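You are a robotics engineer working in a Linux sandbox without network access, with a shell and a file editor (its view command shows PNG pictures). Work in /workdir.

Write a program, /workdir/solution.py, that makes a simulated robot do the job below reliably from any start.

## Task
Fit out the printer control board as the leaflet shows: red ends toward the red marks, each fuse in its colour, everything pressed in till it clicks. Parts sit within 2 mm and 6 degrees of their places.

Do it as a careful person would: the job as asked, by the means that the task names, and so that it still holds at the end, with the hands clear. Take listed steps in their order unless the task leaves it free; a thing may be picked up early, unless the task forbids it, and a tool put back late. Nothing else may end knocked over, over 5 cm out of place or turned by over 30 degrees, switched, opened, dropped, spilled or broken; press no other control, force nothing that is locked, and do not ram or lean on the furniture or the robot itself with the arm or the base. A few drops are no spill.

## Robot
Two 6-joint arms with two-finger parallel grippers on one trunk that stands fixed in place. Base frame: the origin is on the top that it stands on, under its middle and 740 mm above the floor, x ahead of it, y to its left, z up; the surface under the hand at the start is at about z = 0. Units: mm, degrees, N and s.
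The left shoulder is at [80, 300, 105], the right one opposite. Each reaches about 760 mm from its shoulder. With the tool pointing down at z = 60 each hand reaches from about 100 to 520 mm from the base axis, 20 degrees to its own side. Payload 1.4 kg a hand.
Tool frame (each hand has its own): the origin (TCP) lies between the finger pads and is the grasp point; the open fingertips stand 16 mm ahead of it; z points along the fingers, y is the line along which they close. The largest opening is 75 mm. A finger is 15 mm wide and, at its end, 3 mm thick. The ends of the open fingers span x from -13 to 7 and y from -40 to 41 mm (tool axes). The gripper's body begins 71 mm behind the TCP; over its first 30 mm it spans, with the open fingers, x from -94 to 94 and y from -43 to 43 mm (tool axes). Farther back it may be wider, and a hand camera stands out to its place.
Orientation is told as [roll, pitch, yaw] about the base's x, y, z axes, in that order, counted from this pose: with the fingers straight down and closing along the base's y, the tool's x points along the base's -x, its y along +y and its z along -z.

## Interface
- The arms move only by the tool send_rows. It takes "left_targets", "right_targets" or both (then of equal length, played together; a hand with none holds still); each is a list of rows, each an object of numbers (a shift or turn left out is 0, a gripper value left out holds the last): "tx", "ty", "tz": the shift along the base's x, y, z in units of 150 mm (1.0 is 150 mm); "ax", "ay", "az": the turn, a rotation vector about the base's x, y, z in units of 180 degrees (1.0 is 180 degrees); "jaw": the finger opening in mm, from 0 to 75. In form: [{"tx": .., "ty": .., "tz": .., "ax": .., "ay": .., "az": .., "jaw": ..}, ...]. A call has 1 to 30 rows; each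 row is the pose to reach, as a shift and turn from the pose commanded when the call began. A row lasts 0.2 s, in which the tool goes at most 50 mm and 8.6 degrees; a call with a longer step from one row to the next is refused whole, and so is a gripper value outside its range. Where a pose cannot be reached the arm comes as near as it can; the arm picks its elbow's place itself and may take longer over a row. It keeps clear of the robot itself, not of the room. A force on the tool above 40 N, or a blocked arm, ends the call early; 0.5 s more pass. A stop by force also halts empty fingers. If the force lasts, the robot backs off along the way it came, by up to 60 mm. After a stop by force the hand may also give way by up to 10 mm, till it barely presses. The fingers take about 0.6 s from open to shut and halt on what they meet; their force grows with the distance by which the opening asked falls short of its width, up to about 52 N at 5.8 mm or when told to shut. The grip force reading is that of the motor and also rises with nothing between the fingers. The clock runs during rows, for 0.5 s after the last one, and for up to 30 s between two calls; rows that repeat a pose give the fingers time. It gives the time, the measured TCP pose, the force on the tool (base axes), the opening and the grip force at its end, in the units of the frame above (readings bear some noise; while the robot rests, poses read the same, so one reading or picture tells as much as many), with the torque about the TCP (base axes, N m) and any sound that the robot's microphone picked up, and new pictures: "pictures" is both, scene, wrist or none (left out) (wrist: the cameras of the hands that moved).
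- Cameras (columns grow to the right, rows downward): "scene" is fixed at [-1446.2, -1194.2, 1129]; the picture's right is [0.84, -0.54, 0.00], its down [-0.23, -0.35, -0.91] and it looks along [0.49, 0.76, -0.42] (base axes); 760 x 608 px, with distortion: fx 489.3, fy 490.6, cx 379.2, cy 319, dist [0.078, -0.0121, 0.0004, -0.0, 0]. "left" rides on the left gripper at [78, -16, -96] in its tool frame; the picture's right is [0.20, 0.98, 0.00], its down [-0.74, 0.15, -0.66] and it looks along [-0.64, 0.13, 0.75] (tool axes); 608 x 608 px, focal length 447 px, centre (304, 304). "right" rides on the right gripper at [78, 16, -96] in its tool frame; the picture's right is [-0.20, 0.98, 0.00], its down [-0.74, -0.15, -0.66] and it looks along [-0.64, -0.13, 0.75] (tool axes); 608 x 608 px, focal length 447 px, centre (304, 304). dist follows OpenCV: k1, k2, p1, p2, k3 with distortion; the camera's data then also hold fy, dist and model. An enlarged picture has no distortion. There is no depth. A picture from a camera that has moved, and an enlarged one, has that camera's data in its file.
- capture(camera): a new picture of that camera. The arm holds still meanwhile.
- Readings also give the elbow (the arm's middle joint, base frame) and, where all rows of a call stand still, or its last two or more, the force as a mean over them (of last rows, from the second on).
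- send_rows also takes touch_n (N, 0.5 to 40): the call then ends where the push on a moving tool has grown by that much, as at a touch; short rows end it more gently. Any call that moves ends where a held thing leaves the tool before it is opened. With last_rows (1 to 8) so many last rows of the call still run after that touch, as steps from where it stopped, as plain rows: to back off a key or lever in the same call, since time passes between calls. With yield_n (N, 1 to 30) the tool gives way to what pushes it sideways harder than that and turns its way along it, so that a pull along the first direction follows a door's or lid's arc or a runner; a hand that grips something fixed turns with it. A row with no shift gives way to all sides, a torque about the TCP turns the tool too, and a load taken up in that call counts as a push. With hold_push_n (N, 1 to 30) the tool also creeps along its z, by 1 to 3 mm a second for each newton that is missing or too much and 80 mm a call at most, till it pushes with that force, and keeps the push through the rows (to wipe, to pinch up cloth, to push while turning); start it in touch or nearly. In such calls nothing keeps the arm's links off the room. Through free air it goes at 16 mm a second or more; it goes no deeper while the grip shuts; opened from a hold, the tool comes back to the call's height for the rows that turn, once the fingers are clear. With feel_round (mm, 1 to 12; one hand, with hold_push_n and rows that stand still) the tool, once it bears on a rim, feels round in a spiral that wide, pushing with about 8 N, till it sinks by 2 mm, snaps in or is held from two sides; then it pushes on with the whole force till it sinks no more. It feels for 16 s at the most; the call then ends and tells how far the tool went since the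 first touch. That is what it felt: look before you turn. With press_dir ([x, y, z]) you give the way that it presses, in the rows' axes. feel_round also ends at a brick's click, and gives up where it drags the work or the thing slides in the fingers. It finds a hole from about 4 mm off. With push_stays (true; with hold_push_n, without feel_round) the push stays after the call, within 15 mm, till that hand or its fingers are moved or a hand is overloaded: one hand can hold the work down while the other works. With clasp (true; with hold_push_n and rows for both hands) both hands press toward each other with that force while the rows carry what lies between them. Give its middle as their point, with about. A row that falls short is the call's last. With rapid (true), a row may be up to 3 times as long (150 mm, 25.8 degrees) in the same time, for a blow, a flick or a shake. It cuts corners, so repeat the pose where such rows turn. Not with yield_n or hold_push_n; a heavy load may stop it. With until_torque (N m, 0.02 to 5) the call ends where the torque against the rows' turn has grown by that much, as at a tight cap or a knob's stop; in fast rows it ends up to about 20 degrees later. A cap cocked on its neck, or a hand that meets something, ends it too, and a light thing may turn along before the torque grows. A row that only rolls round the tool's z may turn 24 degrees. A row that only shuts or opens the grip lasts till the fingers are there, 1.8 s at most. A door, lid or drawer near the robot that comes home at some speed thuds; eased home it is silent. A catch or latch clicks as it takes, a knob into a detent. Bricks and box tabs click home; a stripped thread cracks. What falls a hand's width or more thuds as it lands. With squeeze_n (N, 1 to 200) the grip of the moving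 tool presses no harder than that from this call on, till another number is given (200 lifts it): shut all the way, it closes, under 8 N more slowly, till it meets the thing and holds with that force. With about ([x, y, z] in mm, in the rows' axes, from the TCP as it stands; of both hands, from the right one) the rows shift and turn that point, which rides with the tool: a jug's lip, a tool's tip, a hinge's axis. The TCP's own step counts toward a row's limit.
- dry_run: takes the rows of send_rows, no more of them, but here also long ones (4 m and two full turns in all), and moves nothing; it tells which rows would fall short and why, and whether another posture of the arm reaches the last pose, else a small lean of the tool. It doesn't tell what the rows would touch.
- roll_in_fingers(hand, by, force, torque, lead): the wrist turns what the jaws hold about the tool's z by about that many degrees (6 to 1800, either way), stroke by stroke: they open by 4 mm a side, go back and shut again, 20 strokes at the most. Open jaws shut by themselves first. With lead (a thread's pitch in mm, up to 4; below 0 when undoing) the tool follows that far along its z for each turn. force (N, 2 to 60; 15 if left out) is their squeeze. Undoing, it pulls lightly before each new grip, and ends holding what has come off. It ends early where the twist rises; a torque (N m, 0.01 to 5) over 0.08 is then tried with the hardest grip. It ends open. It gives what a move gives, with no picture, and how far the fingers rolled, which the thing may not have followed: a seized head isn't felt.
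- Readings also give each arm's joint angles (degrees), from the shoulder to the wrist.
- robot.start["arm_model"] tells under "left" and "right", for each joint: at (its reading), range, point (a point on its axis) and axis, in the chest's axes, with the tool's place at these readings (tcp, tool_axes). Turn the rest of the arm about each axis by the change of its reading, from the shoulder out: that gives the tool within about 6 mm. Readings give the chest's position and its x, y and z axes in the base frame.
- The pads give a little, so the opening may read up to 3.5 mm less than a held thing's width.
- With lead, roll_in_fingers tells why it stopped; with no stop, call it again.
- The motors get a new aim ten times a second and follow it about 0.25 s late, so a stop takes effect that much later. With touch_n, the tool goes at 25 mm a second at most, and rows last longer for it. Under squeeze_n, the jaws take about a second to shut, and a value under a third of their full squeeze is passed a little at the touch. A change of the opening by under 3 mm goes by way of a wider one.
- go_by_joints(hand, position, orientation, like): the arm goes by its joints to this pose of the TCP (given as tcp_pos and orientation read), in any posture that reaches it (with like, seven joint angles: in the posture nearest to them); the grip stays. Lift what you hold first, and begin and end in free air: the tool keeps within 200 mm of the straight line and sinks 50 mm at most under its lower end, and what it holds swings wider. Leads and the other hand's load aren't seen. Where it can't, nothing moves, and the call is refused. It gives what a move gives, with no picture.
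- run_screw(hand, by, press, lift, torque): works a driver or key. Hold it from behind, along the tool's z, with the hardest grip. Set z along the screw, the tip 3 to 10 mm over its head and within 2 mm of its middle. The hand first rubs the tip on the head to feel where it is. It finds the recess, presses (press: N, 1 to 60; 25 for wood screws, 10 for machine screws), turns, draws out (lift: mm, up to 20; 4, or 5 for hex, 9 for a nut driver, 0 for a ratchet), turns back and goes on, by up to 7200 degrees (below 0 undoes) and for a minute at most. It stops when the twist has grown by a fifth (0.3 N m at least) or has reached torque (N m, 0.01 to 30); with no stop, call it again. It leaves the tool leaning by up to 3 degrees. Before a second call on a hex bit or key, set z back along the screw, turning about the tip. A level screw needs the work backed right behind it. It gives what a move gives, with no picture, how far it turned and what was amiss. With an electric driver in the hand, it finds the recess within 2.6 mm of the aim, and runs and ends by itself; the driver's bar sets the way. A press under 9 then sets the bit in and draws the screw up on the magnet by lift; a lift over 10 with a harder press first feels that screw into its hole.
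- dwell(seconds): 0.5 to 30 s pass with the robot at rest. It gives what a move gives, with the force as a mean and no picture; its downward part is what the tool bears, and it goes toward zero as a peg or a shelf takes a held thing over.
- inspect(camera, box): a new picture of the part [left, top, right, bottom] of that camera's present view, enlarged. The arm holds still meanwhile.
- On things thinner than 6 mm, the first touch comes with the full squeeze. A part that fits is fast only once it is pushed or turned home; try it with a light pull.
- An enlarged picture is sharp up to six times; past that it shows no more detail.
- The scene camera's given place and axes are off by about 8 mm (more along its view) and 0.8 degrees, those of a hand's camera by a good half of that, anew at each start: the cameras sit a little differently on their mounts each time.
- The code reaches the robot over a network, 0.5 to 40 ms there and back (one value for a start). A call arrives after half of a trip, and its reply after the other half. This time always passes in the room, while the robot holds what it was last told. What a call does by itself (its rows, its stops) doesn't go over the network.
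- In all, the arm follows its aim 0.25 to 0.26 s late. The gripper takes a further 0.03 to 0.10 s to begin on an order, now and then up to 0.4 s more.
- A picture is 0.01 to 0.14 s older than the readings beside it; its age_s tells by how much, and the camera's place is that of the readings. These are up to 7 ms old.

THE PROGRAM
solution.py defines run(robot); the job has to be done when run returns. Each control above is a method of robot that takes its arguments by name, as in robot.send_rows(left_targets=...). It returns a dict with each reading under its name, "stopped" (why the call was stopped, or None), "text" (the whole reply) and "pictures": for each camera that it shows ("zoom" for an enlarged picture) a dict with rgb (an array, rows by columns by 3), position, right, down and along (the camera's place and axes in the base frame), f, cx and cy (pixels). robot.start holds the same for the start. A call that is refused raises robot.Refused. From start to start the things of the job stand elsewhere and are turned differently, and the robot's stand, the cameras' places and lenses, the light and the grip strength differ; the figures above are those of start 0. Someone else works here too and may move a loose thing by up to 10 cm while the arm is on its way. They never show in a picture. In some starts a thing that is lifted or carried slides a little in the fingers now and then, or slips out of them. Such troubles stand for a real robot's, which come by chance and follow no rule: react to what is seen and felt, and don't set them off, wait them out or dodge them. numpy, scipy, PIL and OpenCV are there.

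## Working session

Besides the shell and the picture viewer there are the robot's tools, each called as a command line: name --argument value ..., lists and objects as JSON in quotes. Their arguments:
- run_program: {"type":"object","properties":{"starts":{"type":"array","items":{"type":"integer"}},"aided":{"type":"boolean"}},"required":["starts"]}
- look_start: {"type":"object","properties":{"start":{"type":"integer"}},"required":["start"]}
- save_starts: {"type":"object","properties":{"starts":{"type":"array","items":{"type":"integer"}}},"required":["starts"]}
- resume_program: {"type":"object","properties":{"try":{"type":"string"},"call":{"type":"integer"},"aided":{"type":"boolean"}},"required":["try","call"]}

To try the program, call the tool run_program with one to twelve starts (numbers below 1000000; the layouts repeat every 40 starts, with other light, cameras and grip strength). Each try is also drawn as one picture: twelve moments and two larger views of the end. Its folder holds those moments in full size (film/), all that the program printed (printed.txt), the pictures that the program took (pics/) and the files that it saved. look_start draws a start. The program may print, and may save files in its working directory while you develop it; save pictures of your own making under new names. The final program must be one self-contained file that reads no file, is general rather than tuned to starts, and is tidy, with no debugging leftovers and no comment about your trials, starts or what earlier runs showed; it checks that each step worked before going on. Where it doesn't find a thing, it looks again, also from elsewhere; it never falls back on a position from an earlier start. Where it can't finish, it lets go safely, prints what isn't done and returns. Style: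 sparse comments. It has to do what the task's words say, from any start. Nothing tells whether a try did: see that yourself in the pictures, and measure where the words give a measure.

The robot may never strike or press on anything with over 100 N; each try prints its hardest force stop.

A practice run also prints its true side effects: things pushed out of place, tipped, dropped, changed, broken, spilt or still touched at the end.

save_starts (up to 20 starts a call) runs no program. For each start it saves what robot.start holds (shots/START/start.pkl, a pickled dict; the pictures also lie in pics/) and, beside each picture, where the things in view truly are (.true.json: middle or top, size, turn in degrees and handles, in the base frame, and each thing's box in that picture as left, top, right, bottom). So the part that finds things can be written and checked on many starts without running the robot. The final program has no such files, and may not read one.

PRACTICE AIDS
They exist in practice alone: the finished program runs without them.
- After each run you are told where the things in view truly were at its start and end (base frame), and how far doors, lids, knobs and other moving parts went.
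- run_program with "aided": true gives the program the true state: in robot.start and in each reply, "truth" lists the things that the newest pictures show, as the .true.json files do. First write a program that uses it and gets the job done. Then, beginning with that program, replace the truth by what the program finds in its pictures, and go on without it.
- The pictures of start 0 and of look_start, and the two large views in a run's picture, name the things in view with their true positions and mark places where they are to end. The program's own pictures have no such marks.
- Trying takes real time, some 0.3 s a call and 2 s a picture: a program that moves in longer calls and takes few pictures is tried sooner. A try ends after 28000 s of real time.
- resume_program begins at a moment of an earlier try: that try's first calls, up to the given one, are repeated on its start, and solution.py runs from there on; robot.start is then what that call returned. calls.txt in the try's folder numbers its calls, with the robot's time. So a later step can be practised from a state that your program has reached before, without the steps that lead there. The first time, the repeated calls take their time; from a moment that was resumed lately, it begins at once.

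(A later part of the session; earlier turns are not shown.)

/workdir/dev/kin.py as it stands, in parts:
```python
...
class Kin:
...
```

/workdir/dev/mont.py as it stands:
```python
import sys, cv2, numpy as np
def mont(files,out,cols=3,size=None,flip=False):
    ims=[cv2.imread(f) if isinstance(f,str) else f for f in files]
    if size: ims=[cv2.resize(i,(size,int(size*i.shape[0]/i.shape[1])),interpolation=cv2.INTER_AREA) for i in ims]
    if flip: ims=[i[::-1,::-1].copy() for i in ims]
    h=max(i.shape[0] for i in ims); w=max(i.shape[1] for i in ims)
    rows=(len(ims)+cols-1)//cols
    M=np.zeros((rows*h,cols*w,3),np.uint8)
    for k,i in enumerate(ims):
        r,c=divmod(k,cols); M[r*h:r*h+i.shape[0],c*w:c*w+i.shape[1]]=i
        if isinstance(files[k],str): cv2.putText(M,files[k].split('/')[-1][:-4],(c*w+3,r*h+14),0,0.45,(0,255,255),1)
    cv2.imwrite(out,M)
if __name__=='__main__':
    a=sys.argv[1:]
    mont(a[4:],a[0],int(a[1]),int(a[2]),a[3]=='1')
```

View /tmp/m.png

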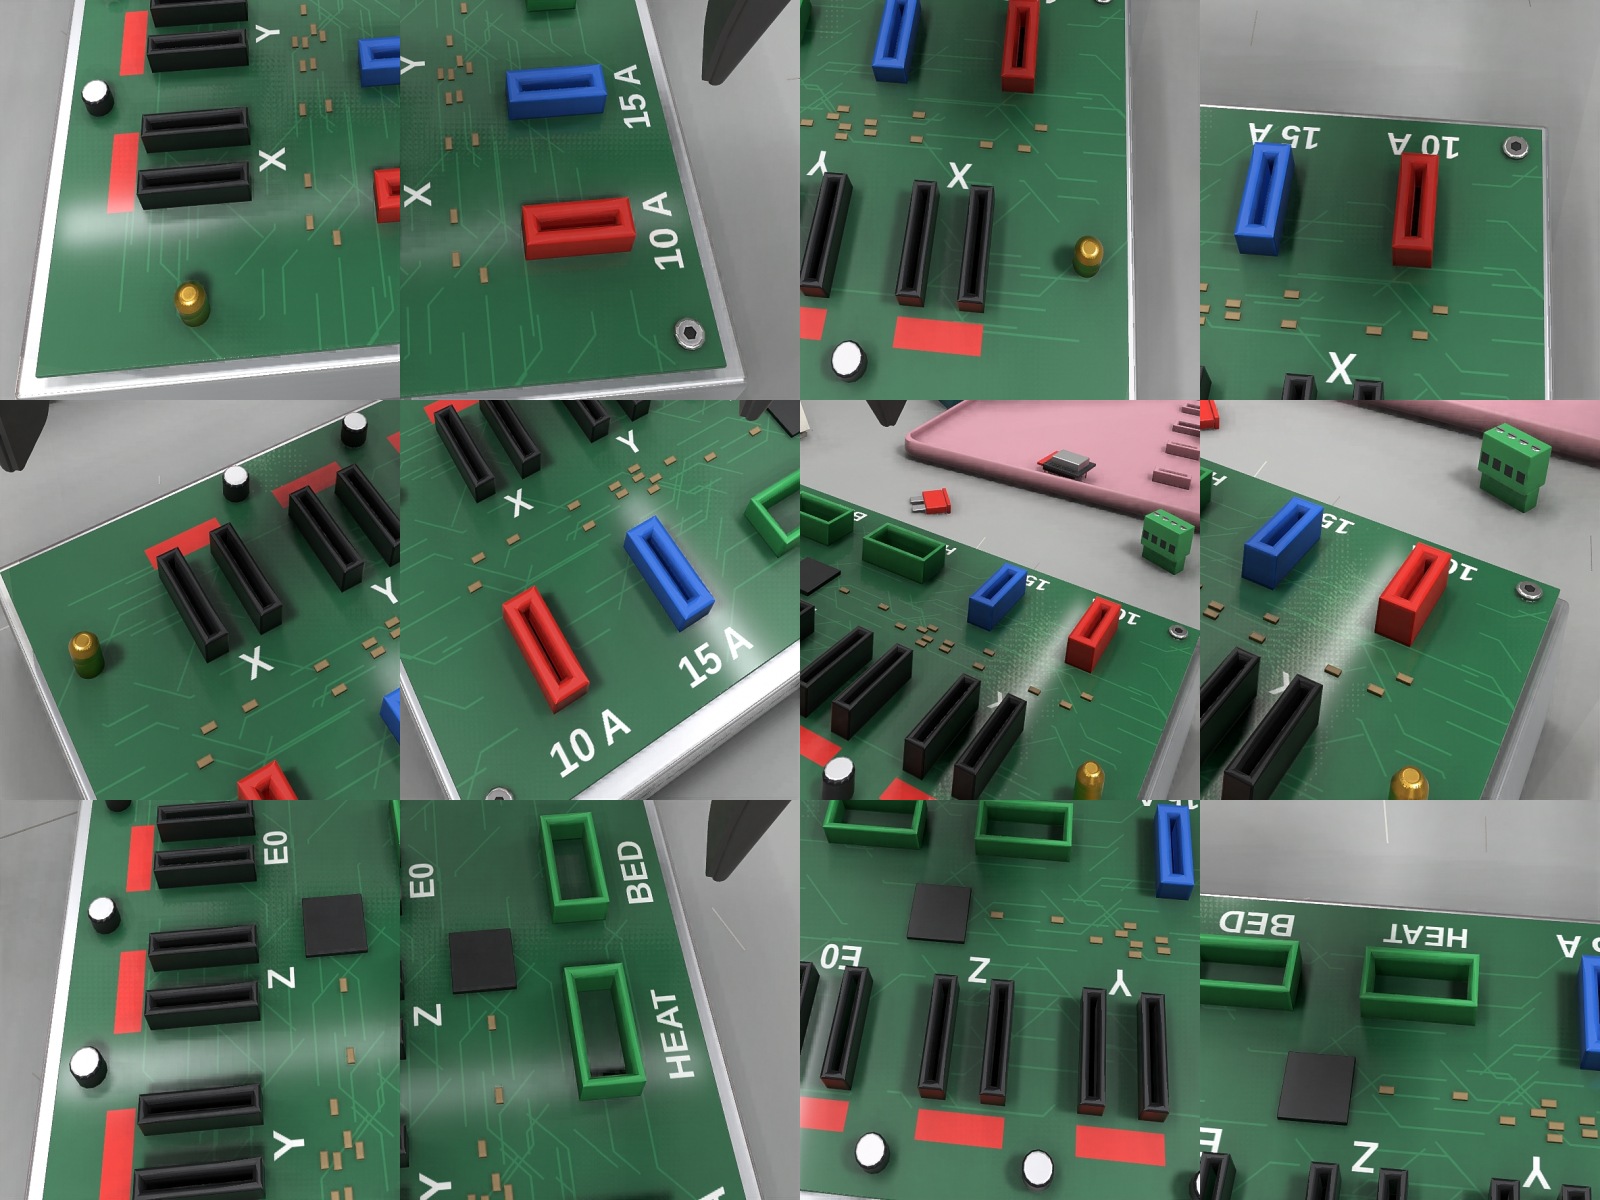

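View /tmp/m2.png

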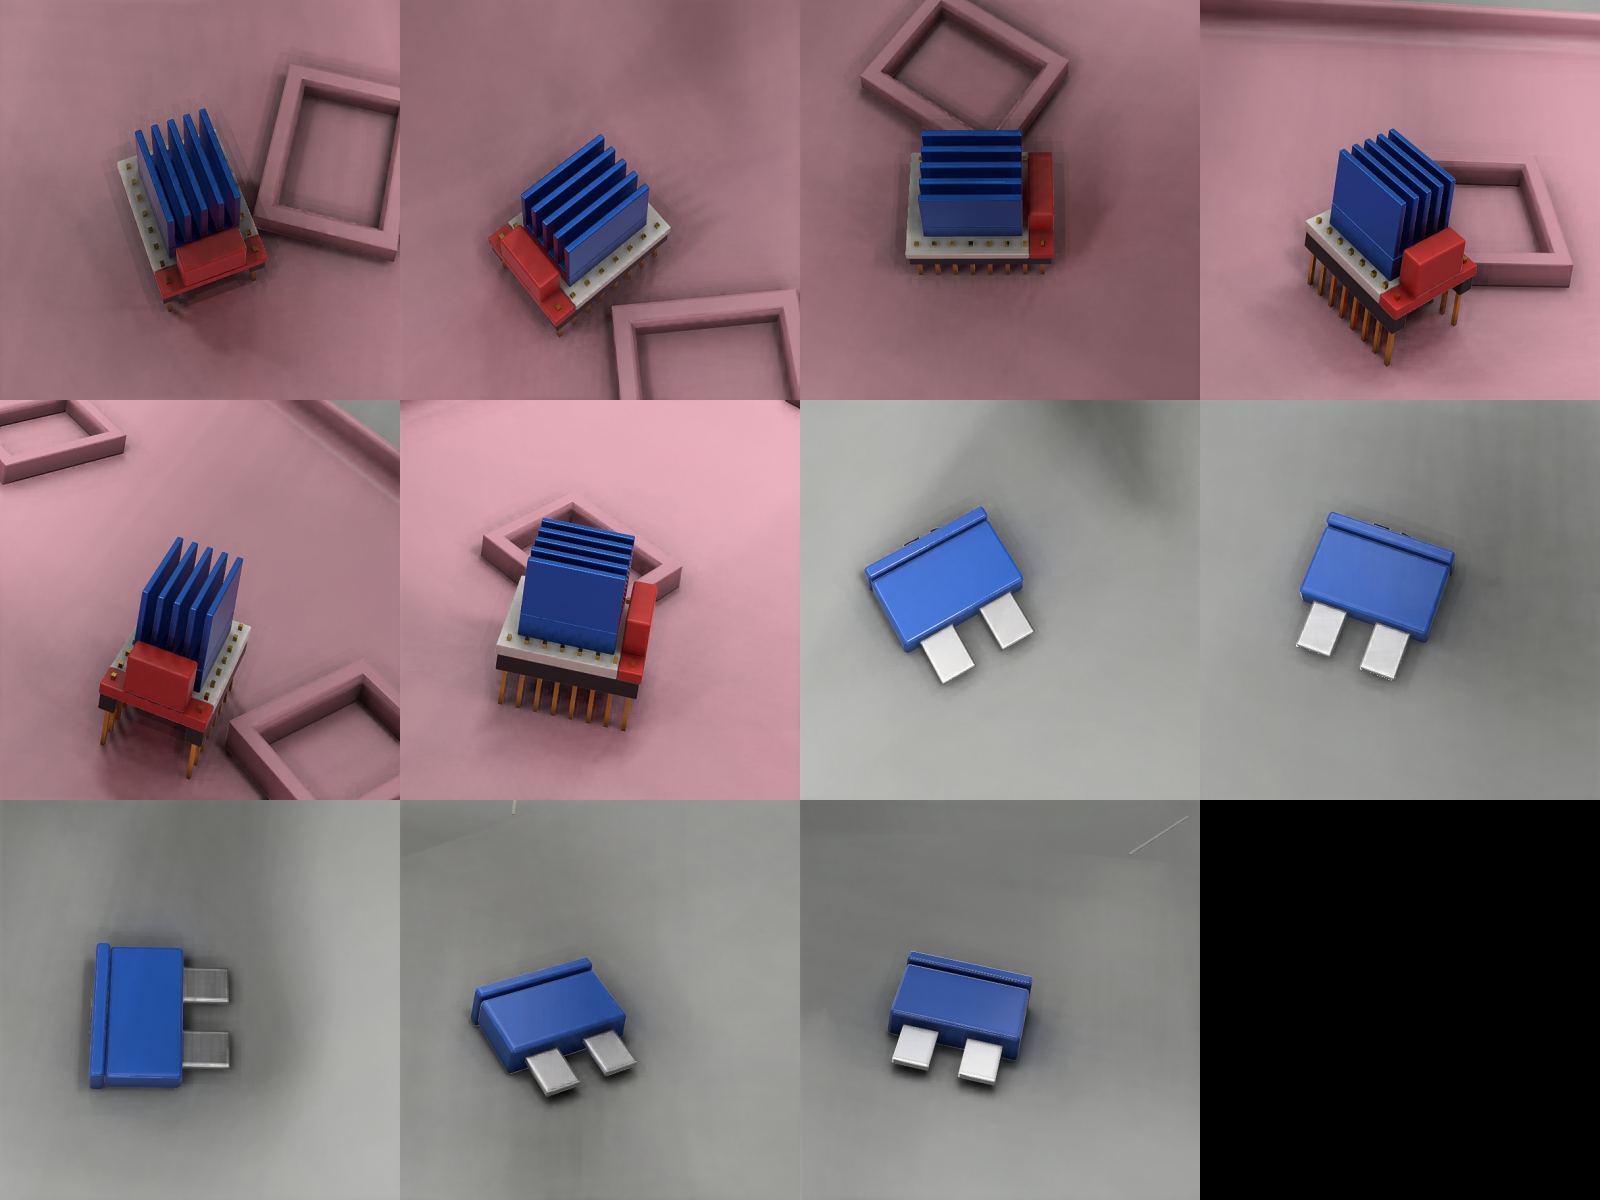

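View /tmp/m3.png

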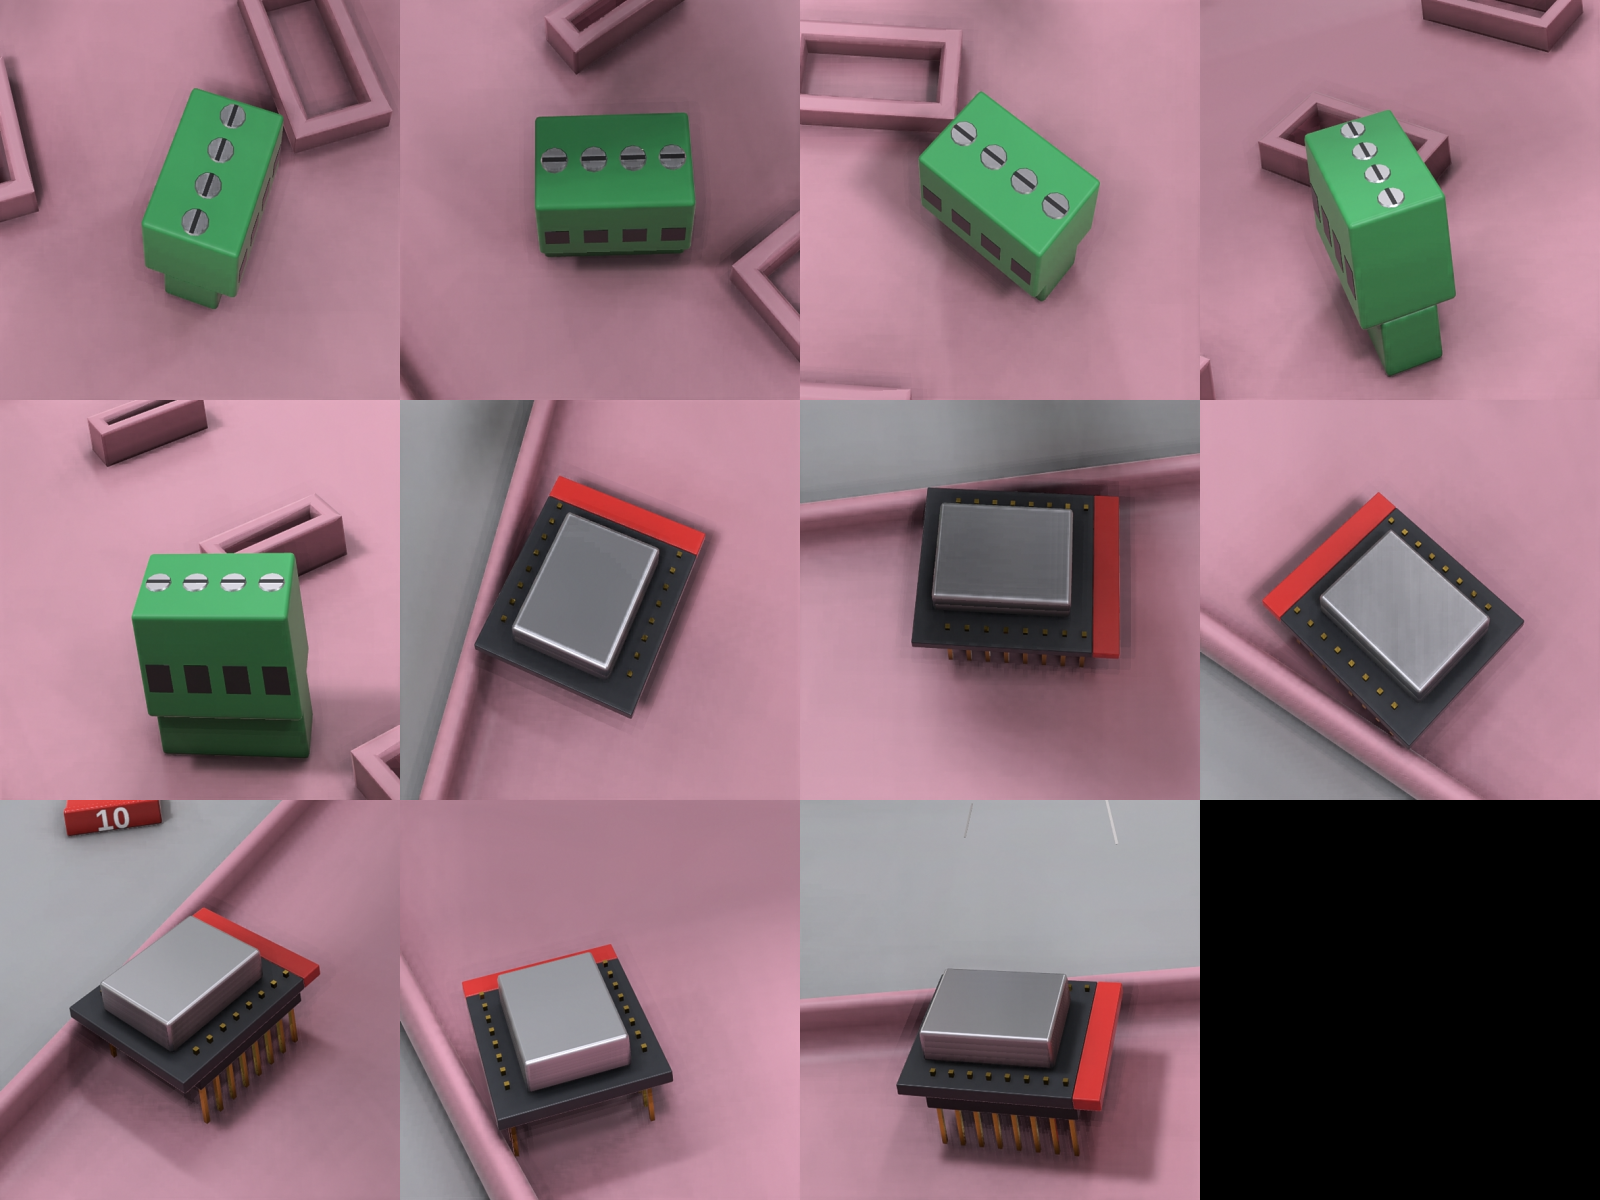

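View /tmp/m4.png

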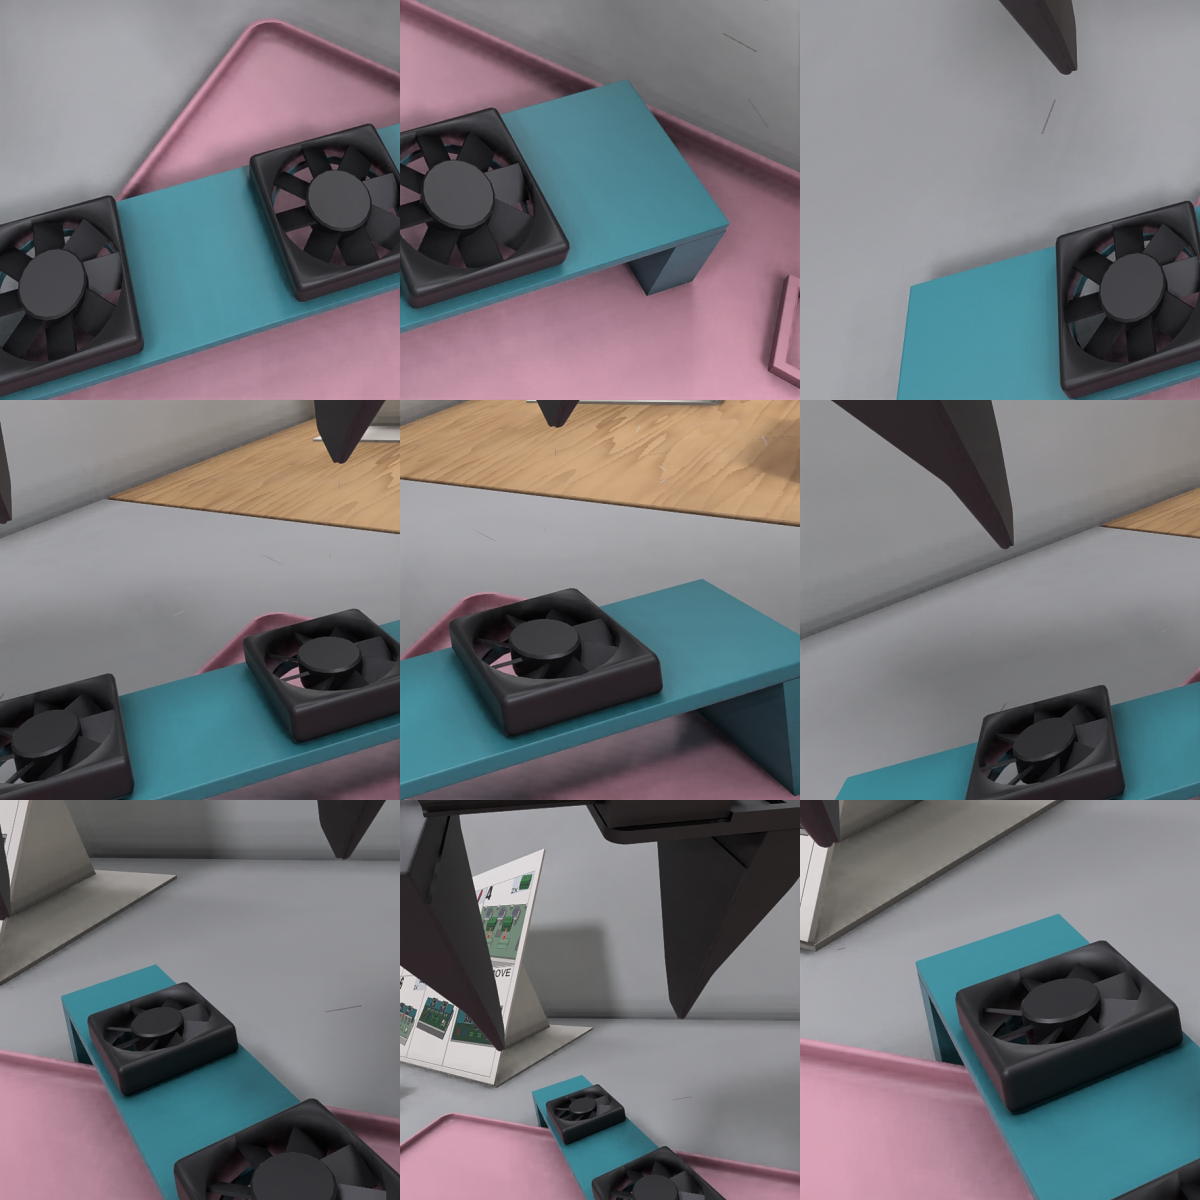

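```bash
cd /workdir; cat > dev/geo_run2.py <<'EOF'
def run(robot):
    L=[]
    K={h:Kin(robot.start['arm_model'][h]) for h in ('left','right')}
    def go(h,p,o):
        try: return robot.go_by_joints(hand=h,position=list(map(float,p)),orientation=list(map(float,o)))
        except robot.Refused as e: print('refused',h,p,o)
    def st(r): return {k:v for k,v in r.items() if k not in('pictures','truth','text')}
    go('left',[330,120,150],[0,0,0])
    go('right',[330,-90,200],[0,-50,90])
    for yaw in (0,-45,-90,-135,60):
        r=go('left',[330,120,150],[0,0,yaw])
        for j in (30,):
            r=robot.send_rows(left_targets=[dict(jaw=j)]*2)
            L.append(('side',yaw,st(r),robot.capture(camera='right')['pictures']['right']))
            L.append(('sidez',yaw,st(r),robot.inspect(camera='right',box=[200,110,410,320])['pictures']['zoom']))
    go('left',[330,400,260],[0,-50,30]); go('right',[330,-400,260],[0,-50,-10])
    for h in ('left','right'):
        for j in (75,60,45,30,20,10,0):
            r=robot.send_rows(**{h+'_targets':[dict(jaw=j)]*3})
            L.append(('own',h,st(r),robot.capture(camera=h)['pictures'][h]))
    r=go('left',[330,300,100],[0,0,0])
    out=[]
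    for ax in ('tx','ty','tz'):
        for d in [1,1,1,1,1,1,-1,-1,-1,-1,-1,-1,.3,.3,.3,.3,5,-5,5,-5]:
            r2=robot.send_rows(left_targets=[{ax:d/150}])
            out.append('%s %s %s %s F %s t %s'%(ax,d,np.round(np.array(r2['left_tcp_pos'])-r['left_tcp_pos'],1),r2['left_orientation'],r2['left_ft_force'],r2['clock'])); r=r2
    open('steps.txt','w').write('\n'.join(out))
    pickle.dump(L,open('geo.pkl','wb'))
EOF
(sed -n '1,/^if __name__/p' dev/kin.py | head -n -1; cat dev/geo_run2.py) > solution.py
```

```text
(no output)
```

run_program --starts '[0]'

```text
start 0: the program ran to its end; ended at 79 s after 113 calls; force stops 0; side effects: none; picture: runs/013_start0/film.png
truly, at the start (base frame, mm): control board middle [347.0, 66.0, 25.0], turned -2.0 degrees; stepper driver middle [407.0, 178.0, 11.0], turned -31.0 degrees; stepper driver middle [461.0, 245.0, 17.0], turned 98.0 degrees; stepper driver middle [401.0, 357.0, 17.0], turned 124.0 degrees; terminal block middle [272.0, -81.0, 12.0], turned 158.0 degrees; fan bridge middle [418.0, -288.0, 25.0], turned -127.0 degrees; driver tray middle [368.0, 338.0, 7.0], turned -91.0 degrees; fuse tray middle [346.0, -257.0, 7.0], turned -85.0 degrees; control board leaflet middle [616.0, 105.0, 133.0], turned -95.0 degrees; label feeder middle [319.0, -660.0, 38.0], turned -90.0 degrees; shipping label middle [286.0, -660.0, 75.0], turned -90.0 degrees; cable clip packet middle [148.0, -625.0, 13.0], turned -86.0 degrees
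truly, at the end (base frame, mm): control board middle [347.0, 66.0, 25.0], turned -2.0 degrees; stepper driver middle [293.0, 252.0, 17.0], turned 161.0 degrees; stepper driver middle [407.0, 178.0, 11.0], turned -31.0 degrees; stepper driver middle [461.0, 245.0, 17.0], turned 98.0 degrees; stepper driver middle [401.0, 357.0, 17.0], turned 124.0 degrees; terminal block middle [272.0, -81.0, 12.0], turned 158.0 degrees; fan bridge middle [418.0, -288.0, 25.0], turned -127.0 degrees; driver tray middle [368.0, 338.0, 7.0], turned -91.0 degrees; fuse tray middle [346.0, -257.0, 7.0], turned -85.0 degrees; shipping label middle [286.0, -660.0, 75.0], turned -90.0 degrees; control board leaflet middle [616.0, 105.0, 133.0], turned -95.0 degrees; label feeder middle [319.0, -660.0, 38.0], turned -90.0 degrees; cable clip packet middle [148.0, -625.0, 13.0], turned -86.0 degrees; printed pulley middle [48.0, -630.0, 13.0], turned -90.0 degrees; printed house middle [148.0, -720.0, 20.0], turned -96.0 degrees
```

```bash
cd /workdir/dev; cat ../runs/013_start0/steps.txt; python3 -c "
import pickle,cv2
from mont import mont
L=pickle.load(open('../runs/013_start0/geo.pkl','rb'))
im=lambda t:[l[3]['rgb'][::-1,::-1,::-1].copy() for l in L if l[0] in t]
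mont(im(['side'])[:4]+im(['sidez'])[:4],'/tmp/m.png',4,400)
"
```

```text
tx 1 [ 0.6 -0.3 -0.8] [0.4, -0.2, 0.2] F [-3.0, -0.5, -0.4] t 36.2
tx 1 [1.7 0.1 0.1] [0.4, -0.2, 0.3] F [-3.7, 0.0, -2.0] t 36.9
tx 1 [0.1 0.  0. ] [0.4, -0.2, 0.3] F [-3.2, 0.3, -1.6] t 37.6
tx 1 [ 1.  -0.3 -0.3] [0.4, -0.2, 0.2] F [-3.6, -0.6, -1.0] t 38.4
tx 1 [ 1.9  0.3 -0.1] [0.4, -0.2, 0.3] F [-3.3, -0.4, -2.0] t 39.1
tx 1 [ 1.2 -0.1  0.1] [0.4, -0.3, 0.2] F [-3.5, 0.0, -1.4] t 39.8
tx -1 [-0.5  0.  -0.2] [0.4, -0.2, 0.2] F [2.1, -0.8, 0.7] t 40.5
tx -1 [-1.2 -0.1  0. ] [0.4, -0.1, 0.3] F [3.1, -0.2, -0.3] t 41.2
tx -1 [-1.4  0.2 -0.4] [0.4, 0.0, 0.3] F [3.1, 0.0, -0.5] t 42.0
tx -1 [-0.9 -0.4  0.8] [0.4, -0.1, 0.2] F [3.3, -0.3, 1.3] t 42.7
tx -1 [-1.4  0.2 -0.4] [0.4, 0.0, 0.2] F [3.7, 0.1, 0.0] t 43.4
tx -1 [-1.4 -0.1 -0.1] [0.4, 0.0, 0.2] F [4.7, 0.8, 0.7] t 44.2
tx 0.3 [0. 0. 0.] [0.4, 0.1, 0.2] F [3.6, -0.4, 0.2] t 44.9
tx 0.3 [0.4 0.3 0.1] [0.4, 0.0, 0.3] F [-1.1, 0.1, 0.0] t 45.6
tx 0.3 [0. 0. 0.] [0.4, 0.0, 0.3] F [-1.2, 0.5, -0.7] t 46.3
tx 0.3 [0.  0.  0.1] [0.4, 0.0, 0.3] F [-1.5, 0.2, -1.6] t 47.1
tx 5 [5.8 0.4 0. ] [0.4, -0.2, 0.3] F [-3.6, -0.1, -0.6] t 47.8
tx -5 [-4.7 -0.3 -0.1] [0.4, 0.0, 0.2] F [4.2, 0.6, 1.2] t 48.5
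tx 5 [ 4.5 -0.4  0.1] [0.4, -0.1, 0.2] F [-5.3, 0.0, -2.1] t 49.2
tx -5 [-4.3 -0.1 -0.5] [0.4, 0.0, 0.1] F [3.3, 0.7, 0.8] t 50.0
ty 1 [-0.2  1.2 -0.1] [0.4, 0.1, 0.3] F [2.1, -0.2, -0.9] t 50.7
ty 1 [0.  0.8 0. ] [0.4, 0.1, 0.3] F [-0.3, -0.3, -1.3] t 51.4
ty 1 [0.1 0.7 0.1] [0.4, 0.1, 0.3] F [-0.1, -0.4, -1.4] t 52.2
ty 1 [0.1 0.9 0. ] [0.4, 0.1, 0.3] F [-0.2, -0.4, -2.0] t 52.9
ty 1 [-0.6  1.7  0. ] [0.4, 0.1, 0.3] F [3.6, -1.3, -0.1] t 53.6
ty 1 [0.1 0.8 0. ] [0.4, 0.0, 0.3] F [-0.4, -0.8, -1.0] t 54.3
ty -1 [ 0.  -0.9  0.4] [0.4, 0.0, 0.2] F [0.2, -0.2, -1.3] t 55.1
ty -1 [0. 0. 0.] [0.4, 0.0, 0.2] F [-0.2, -1.1, -1.1] t 55.8
ty -1 [ 0.4 -0.8  0.2] [0.4, 0.0, 0.0] F [-1.0, 0.2, -1.3] t 56.5
ty -1 [-0.1 -1.4  0. ] [0.4, 0.0, -0.1] F [0.8, 0.1, -0.9] t 57.2
ty -1 [ 0.1 -0.4 -0.2] [0.4, 0.0, -0.2] F [0.6, 0.6, 0.0] t 58.0
ty -1 [-0.3 -1.1 -0.1] [0.4, 0.0, -0.2] F [3.4, 0.4, 0.2] t 58.7
ty 0.3 [0.4 0.2 0.5] [0.4, 0.0, -0.1] F [-3.8, 0.3, -1.5] t 59.4
ty 0.3 [0.1 0.  0. ] [0.4, -0.1, -0.1] F [-1.6, 0.3, -1.8] t 60.2
ty 0.3 [0. 0. 0.] [0.4, -0.1, -0.1] F [-1.5, 0.0, -0.6] t 60.9
ty 0.3 [ 0.   0.5 -0.2] [0.4, -0.1, 0.0] F [0.7, -0.5, -0.5] t 61.6
ty 5 [-0.4  3.8  0.2] [0.4, -0.1, 0.3] F [0.1, -1.5, 1.0] t 62.3
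ty -5 [ 0.1 -3.6 -0.5] [0.4, 0.0, -0.1] F [-0.4, 0.8, -0.4] t 63.1
ty 5 [0.5 4.  0.8] [0.4, -0.1, 0.3] F [-2.2, -0.1, -1.4] t 63.8
ty -5 [-0.1 -3.3  0.1] [0.4, -0.1, -0.1] F [-0.5, 0.9, 0.4] t 64.5
tz 1 [ 0.  -0.6  0.6] [0.4, -0.1, -0.1] F [-1.9, -0.2, -1.2] t 65.2
tz 1 [-0.1 -0.4  0.5] [0.4, -0.1, -0.1] F [-2.1, -0.3, -2.6] t 66.0
tz 1 [-0.1  0.   0.9] [0.4, 0.0, -0.1] F [0.5, -0.2, -1.6] t 66.7
tz 1 [ 0.5 -0.2  1.2] [0.4, -0.1, -0.2] F [-1.5, 1.2, -2.2] t 67.4
tz 1 [0.  0.  0.1] [0.4, -0.1, -0.2] F [0.3, 0.2, -1.7] t 68.2
tz 1 [-0.2  0.   0.8] [0.4, -0.1, -0.1] F [-0.1, 0.3, -2.1] t 68.9
tz -1 [-0.2  0.1 -0.2] [0.4, -0.1, -0.1] F [2.3, -0.1, 0.4] t 69.6
tz -1 [0. 0. 0.] [0.4, -0.1, -0.1] F [2.8, 0.0, 1.1] t 70.3
tz -1 [-0.7  0.1 -1.2] [0.4, 0.1, -0.1] F [2.3, 0.5, 0.9] t 71.1
tz -1 [ 0.4  0.  -0.7] [0.4, 0.0, -0.1] F [2.1, -0.2, 1.4] t 71.8
tz -1 [-0.5  0.3 -1.3] [0.4, 0.0, -0.1] F [-2.0, 0.8, -0.2] t 72.5
tz -1 [ 0.2  0.1 -0.4] [0.4, 0.0, -0.1] F [0.4, -0.1, 1.2] t 73.2
tz 0.3 [ 0.   0.  -0.1] [0.4, 0.0, -0.1] F [0.1, -0.4, 0.7] t 74.0
tz 0.3 [0. 0. 0.] [0.4, 0.0, -0.1] F [-0.4, 0.2, 0.8] t 74.7
tz 0.3 [ 0.  -0.5  0.1] [0.4, 0.0, -0.1] F [1.3, 0.7, 1.4] t 75.4
tz 0.3 [-0.3  0.6  0.3] [0.4, 0.0, 0.0] F [-0.6, 0.2, -1.6] t 76.2
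tz 5 [ 1.1 -0.6  4.2] [0.4, -0.2, -0.1] F [-2.0, 0.2, -1.8] t 76.9
tz -5 [-0.6  0.1 -2.5] [0.2, 0.0, 0.0] F [-0.5, -0.1, 1.3] t 77.6
tz 5 [-0.1  0.2  3. ] [0.2, 0.0, 0.0] F [-1.5, 0.2, -1.4] t 78.3
tz -5 [ 0.5  0.  -3.3] [0.2, 0.0, 0.1] F [0.1, -0.8, 1.7] t 79.1
```

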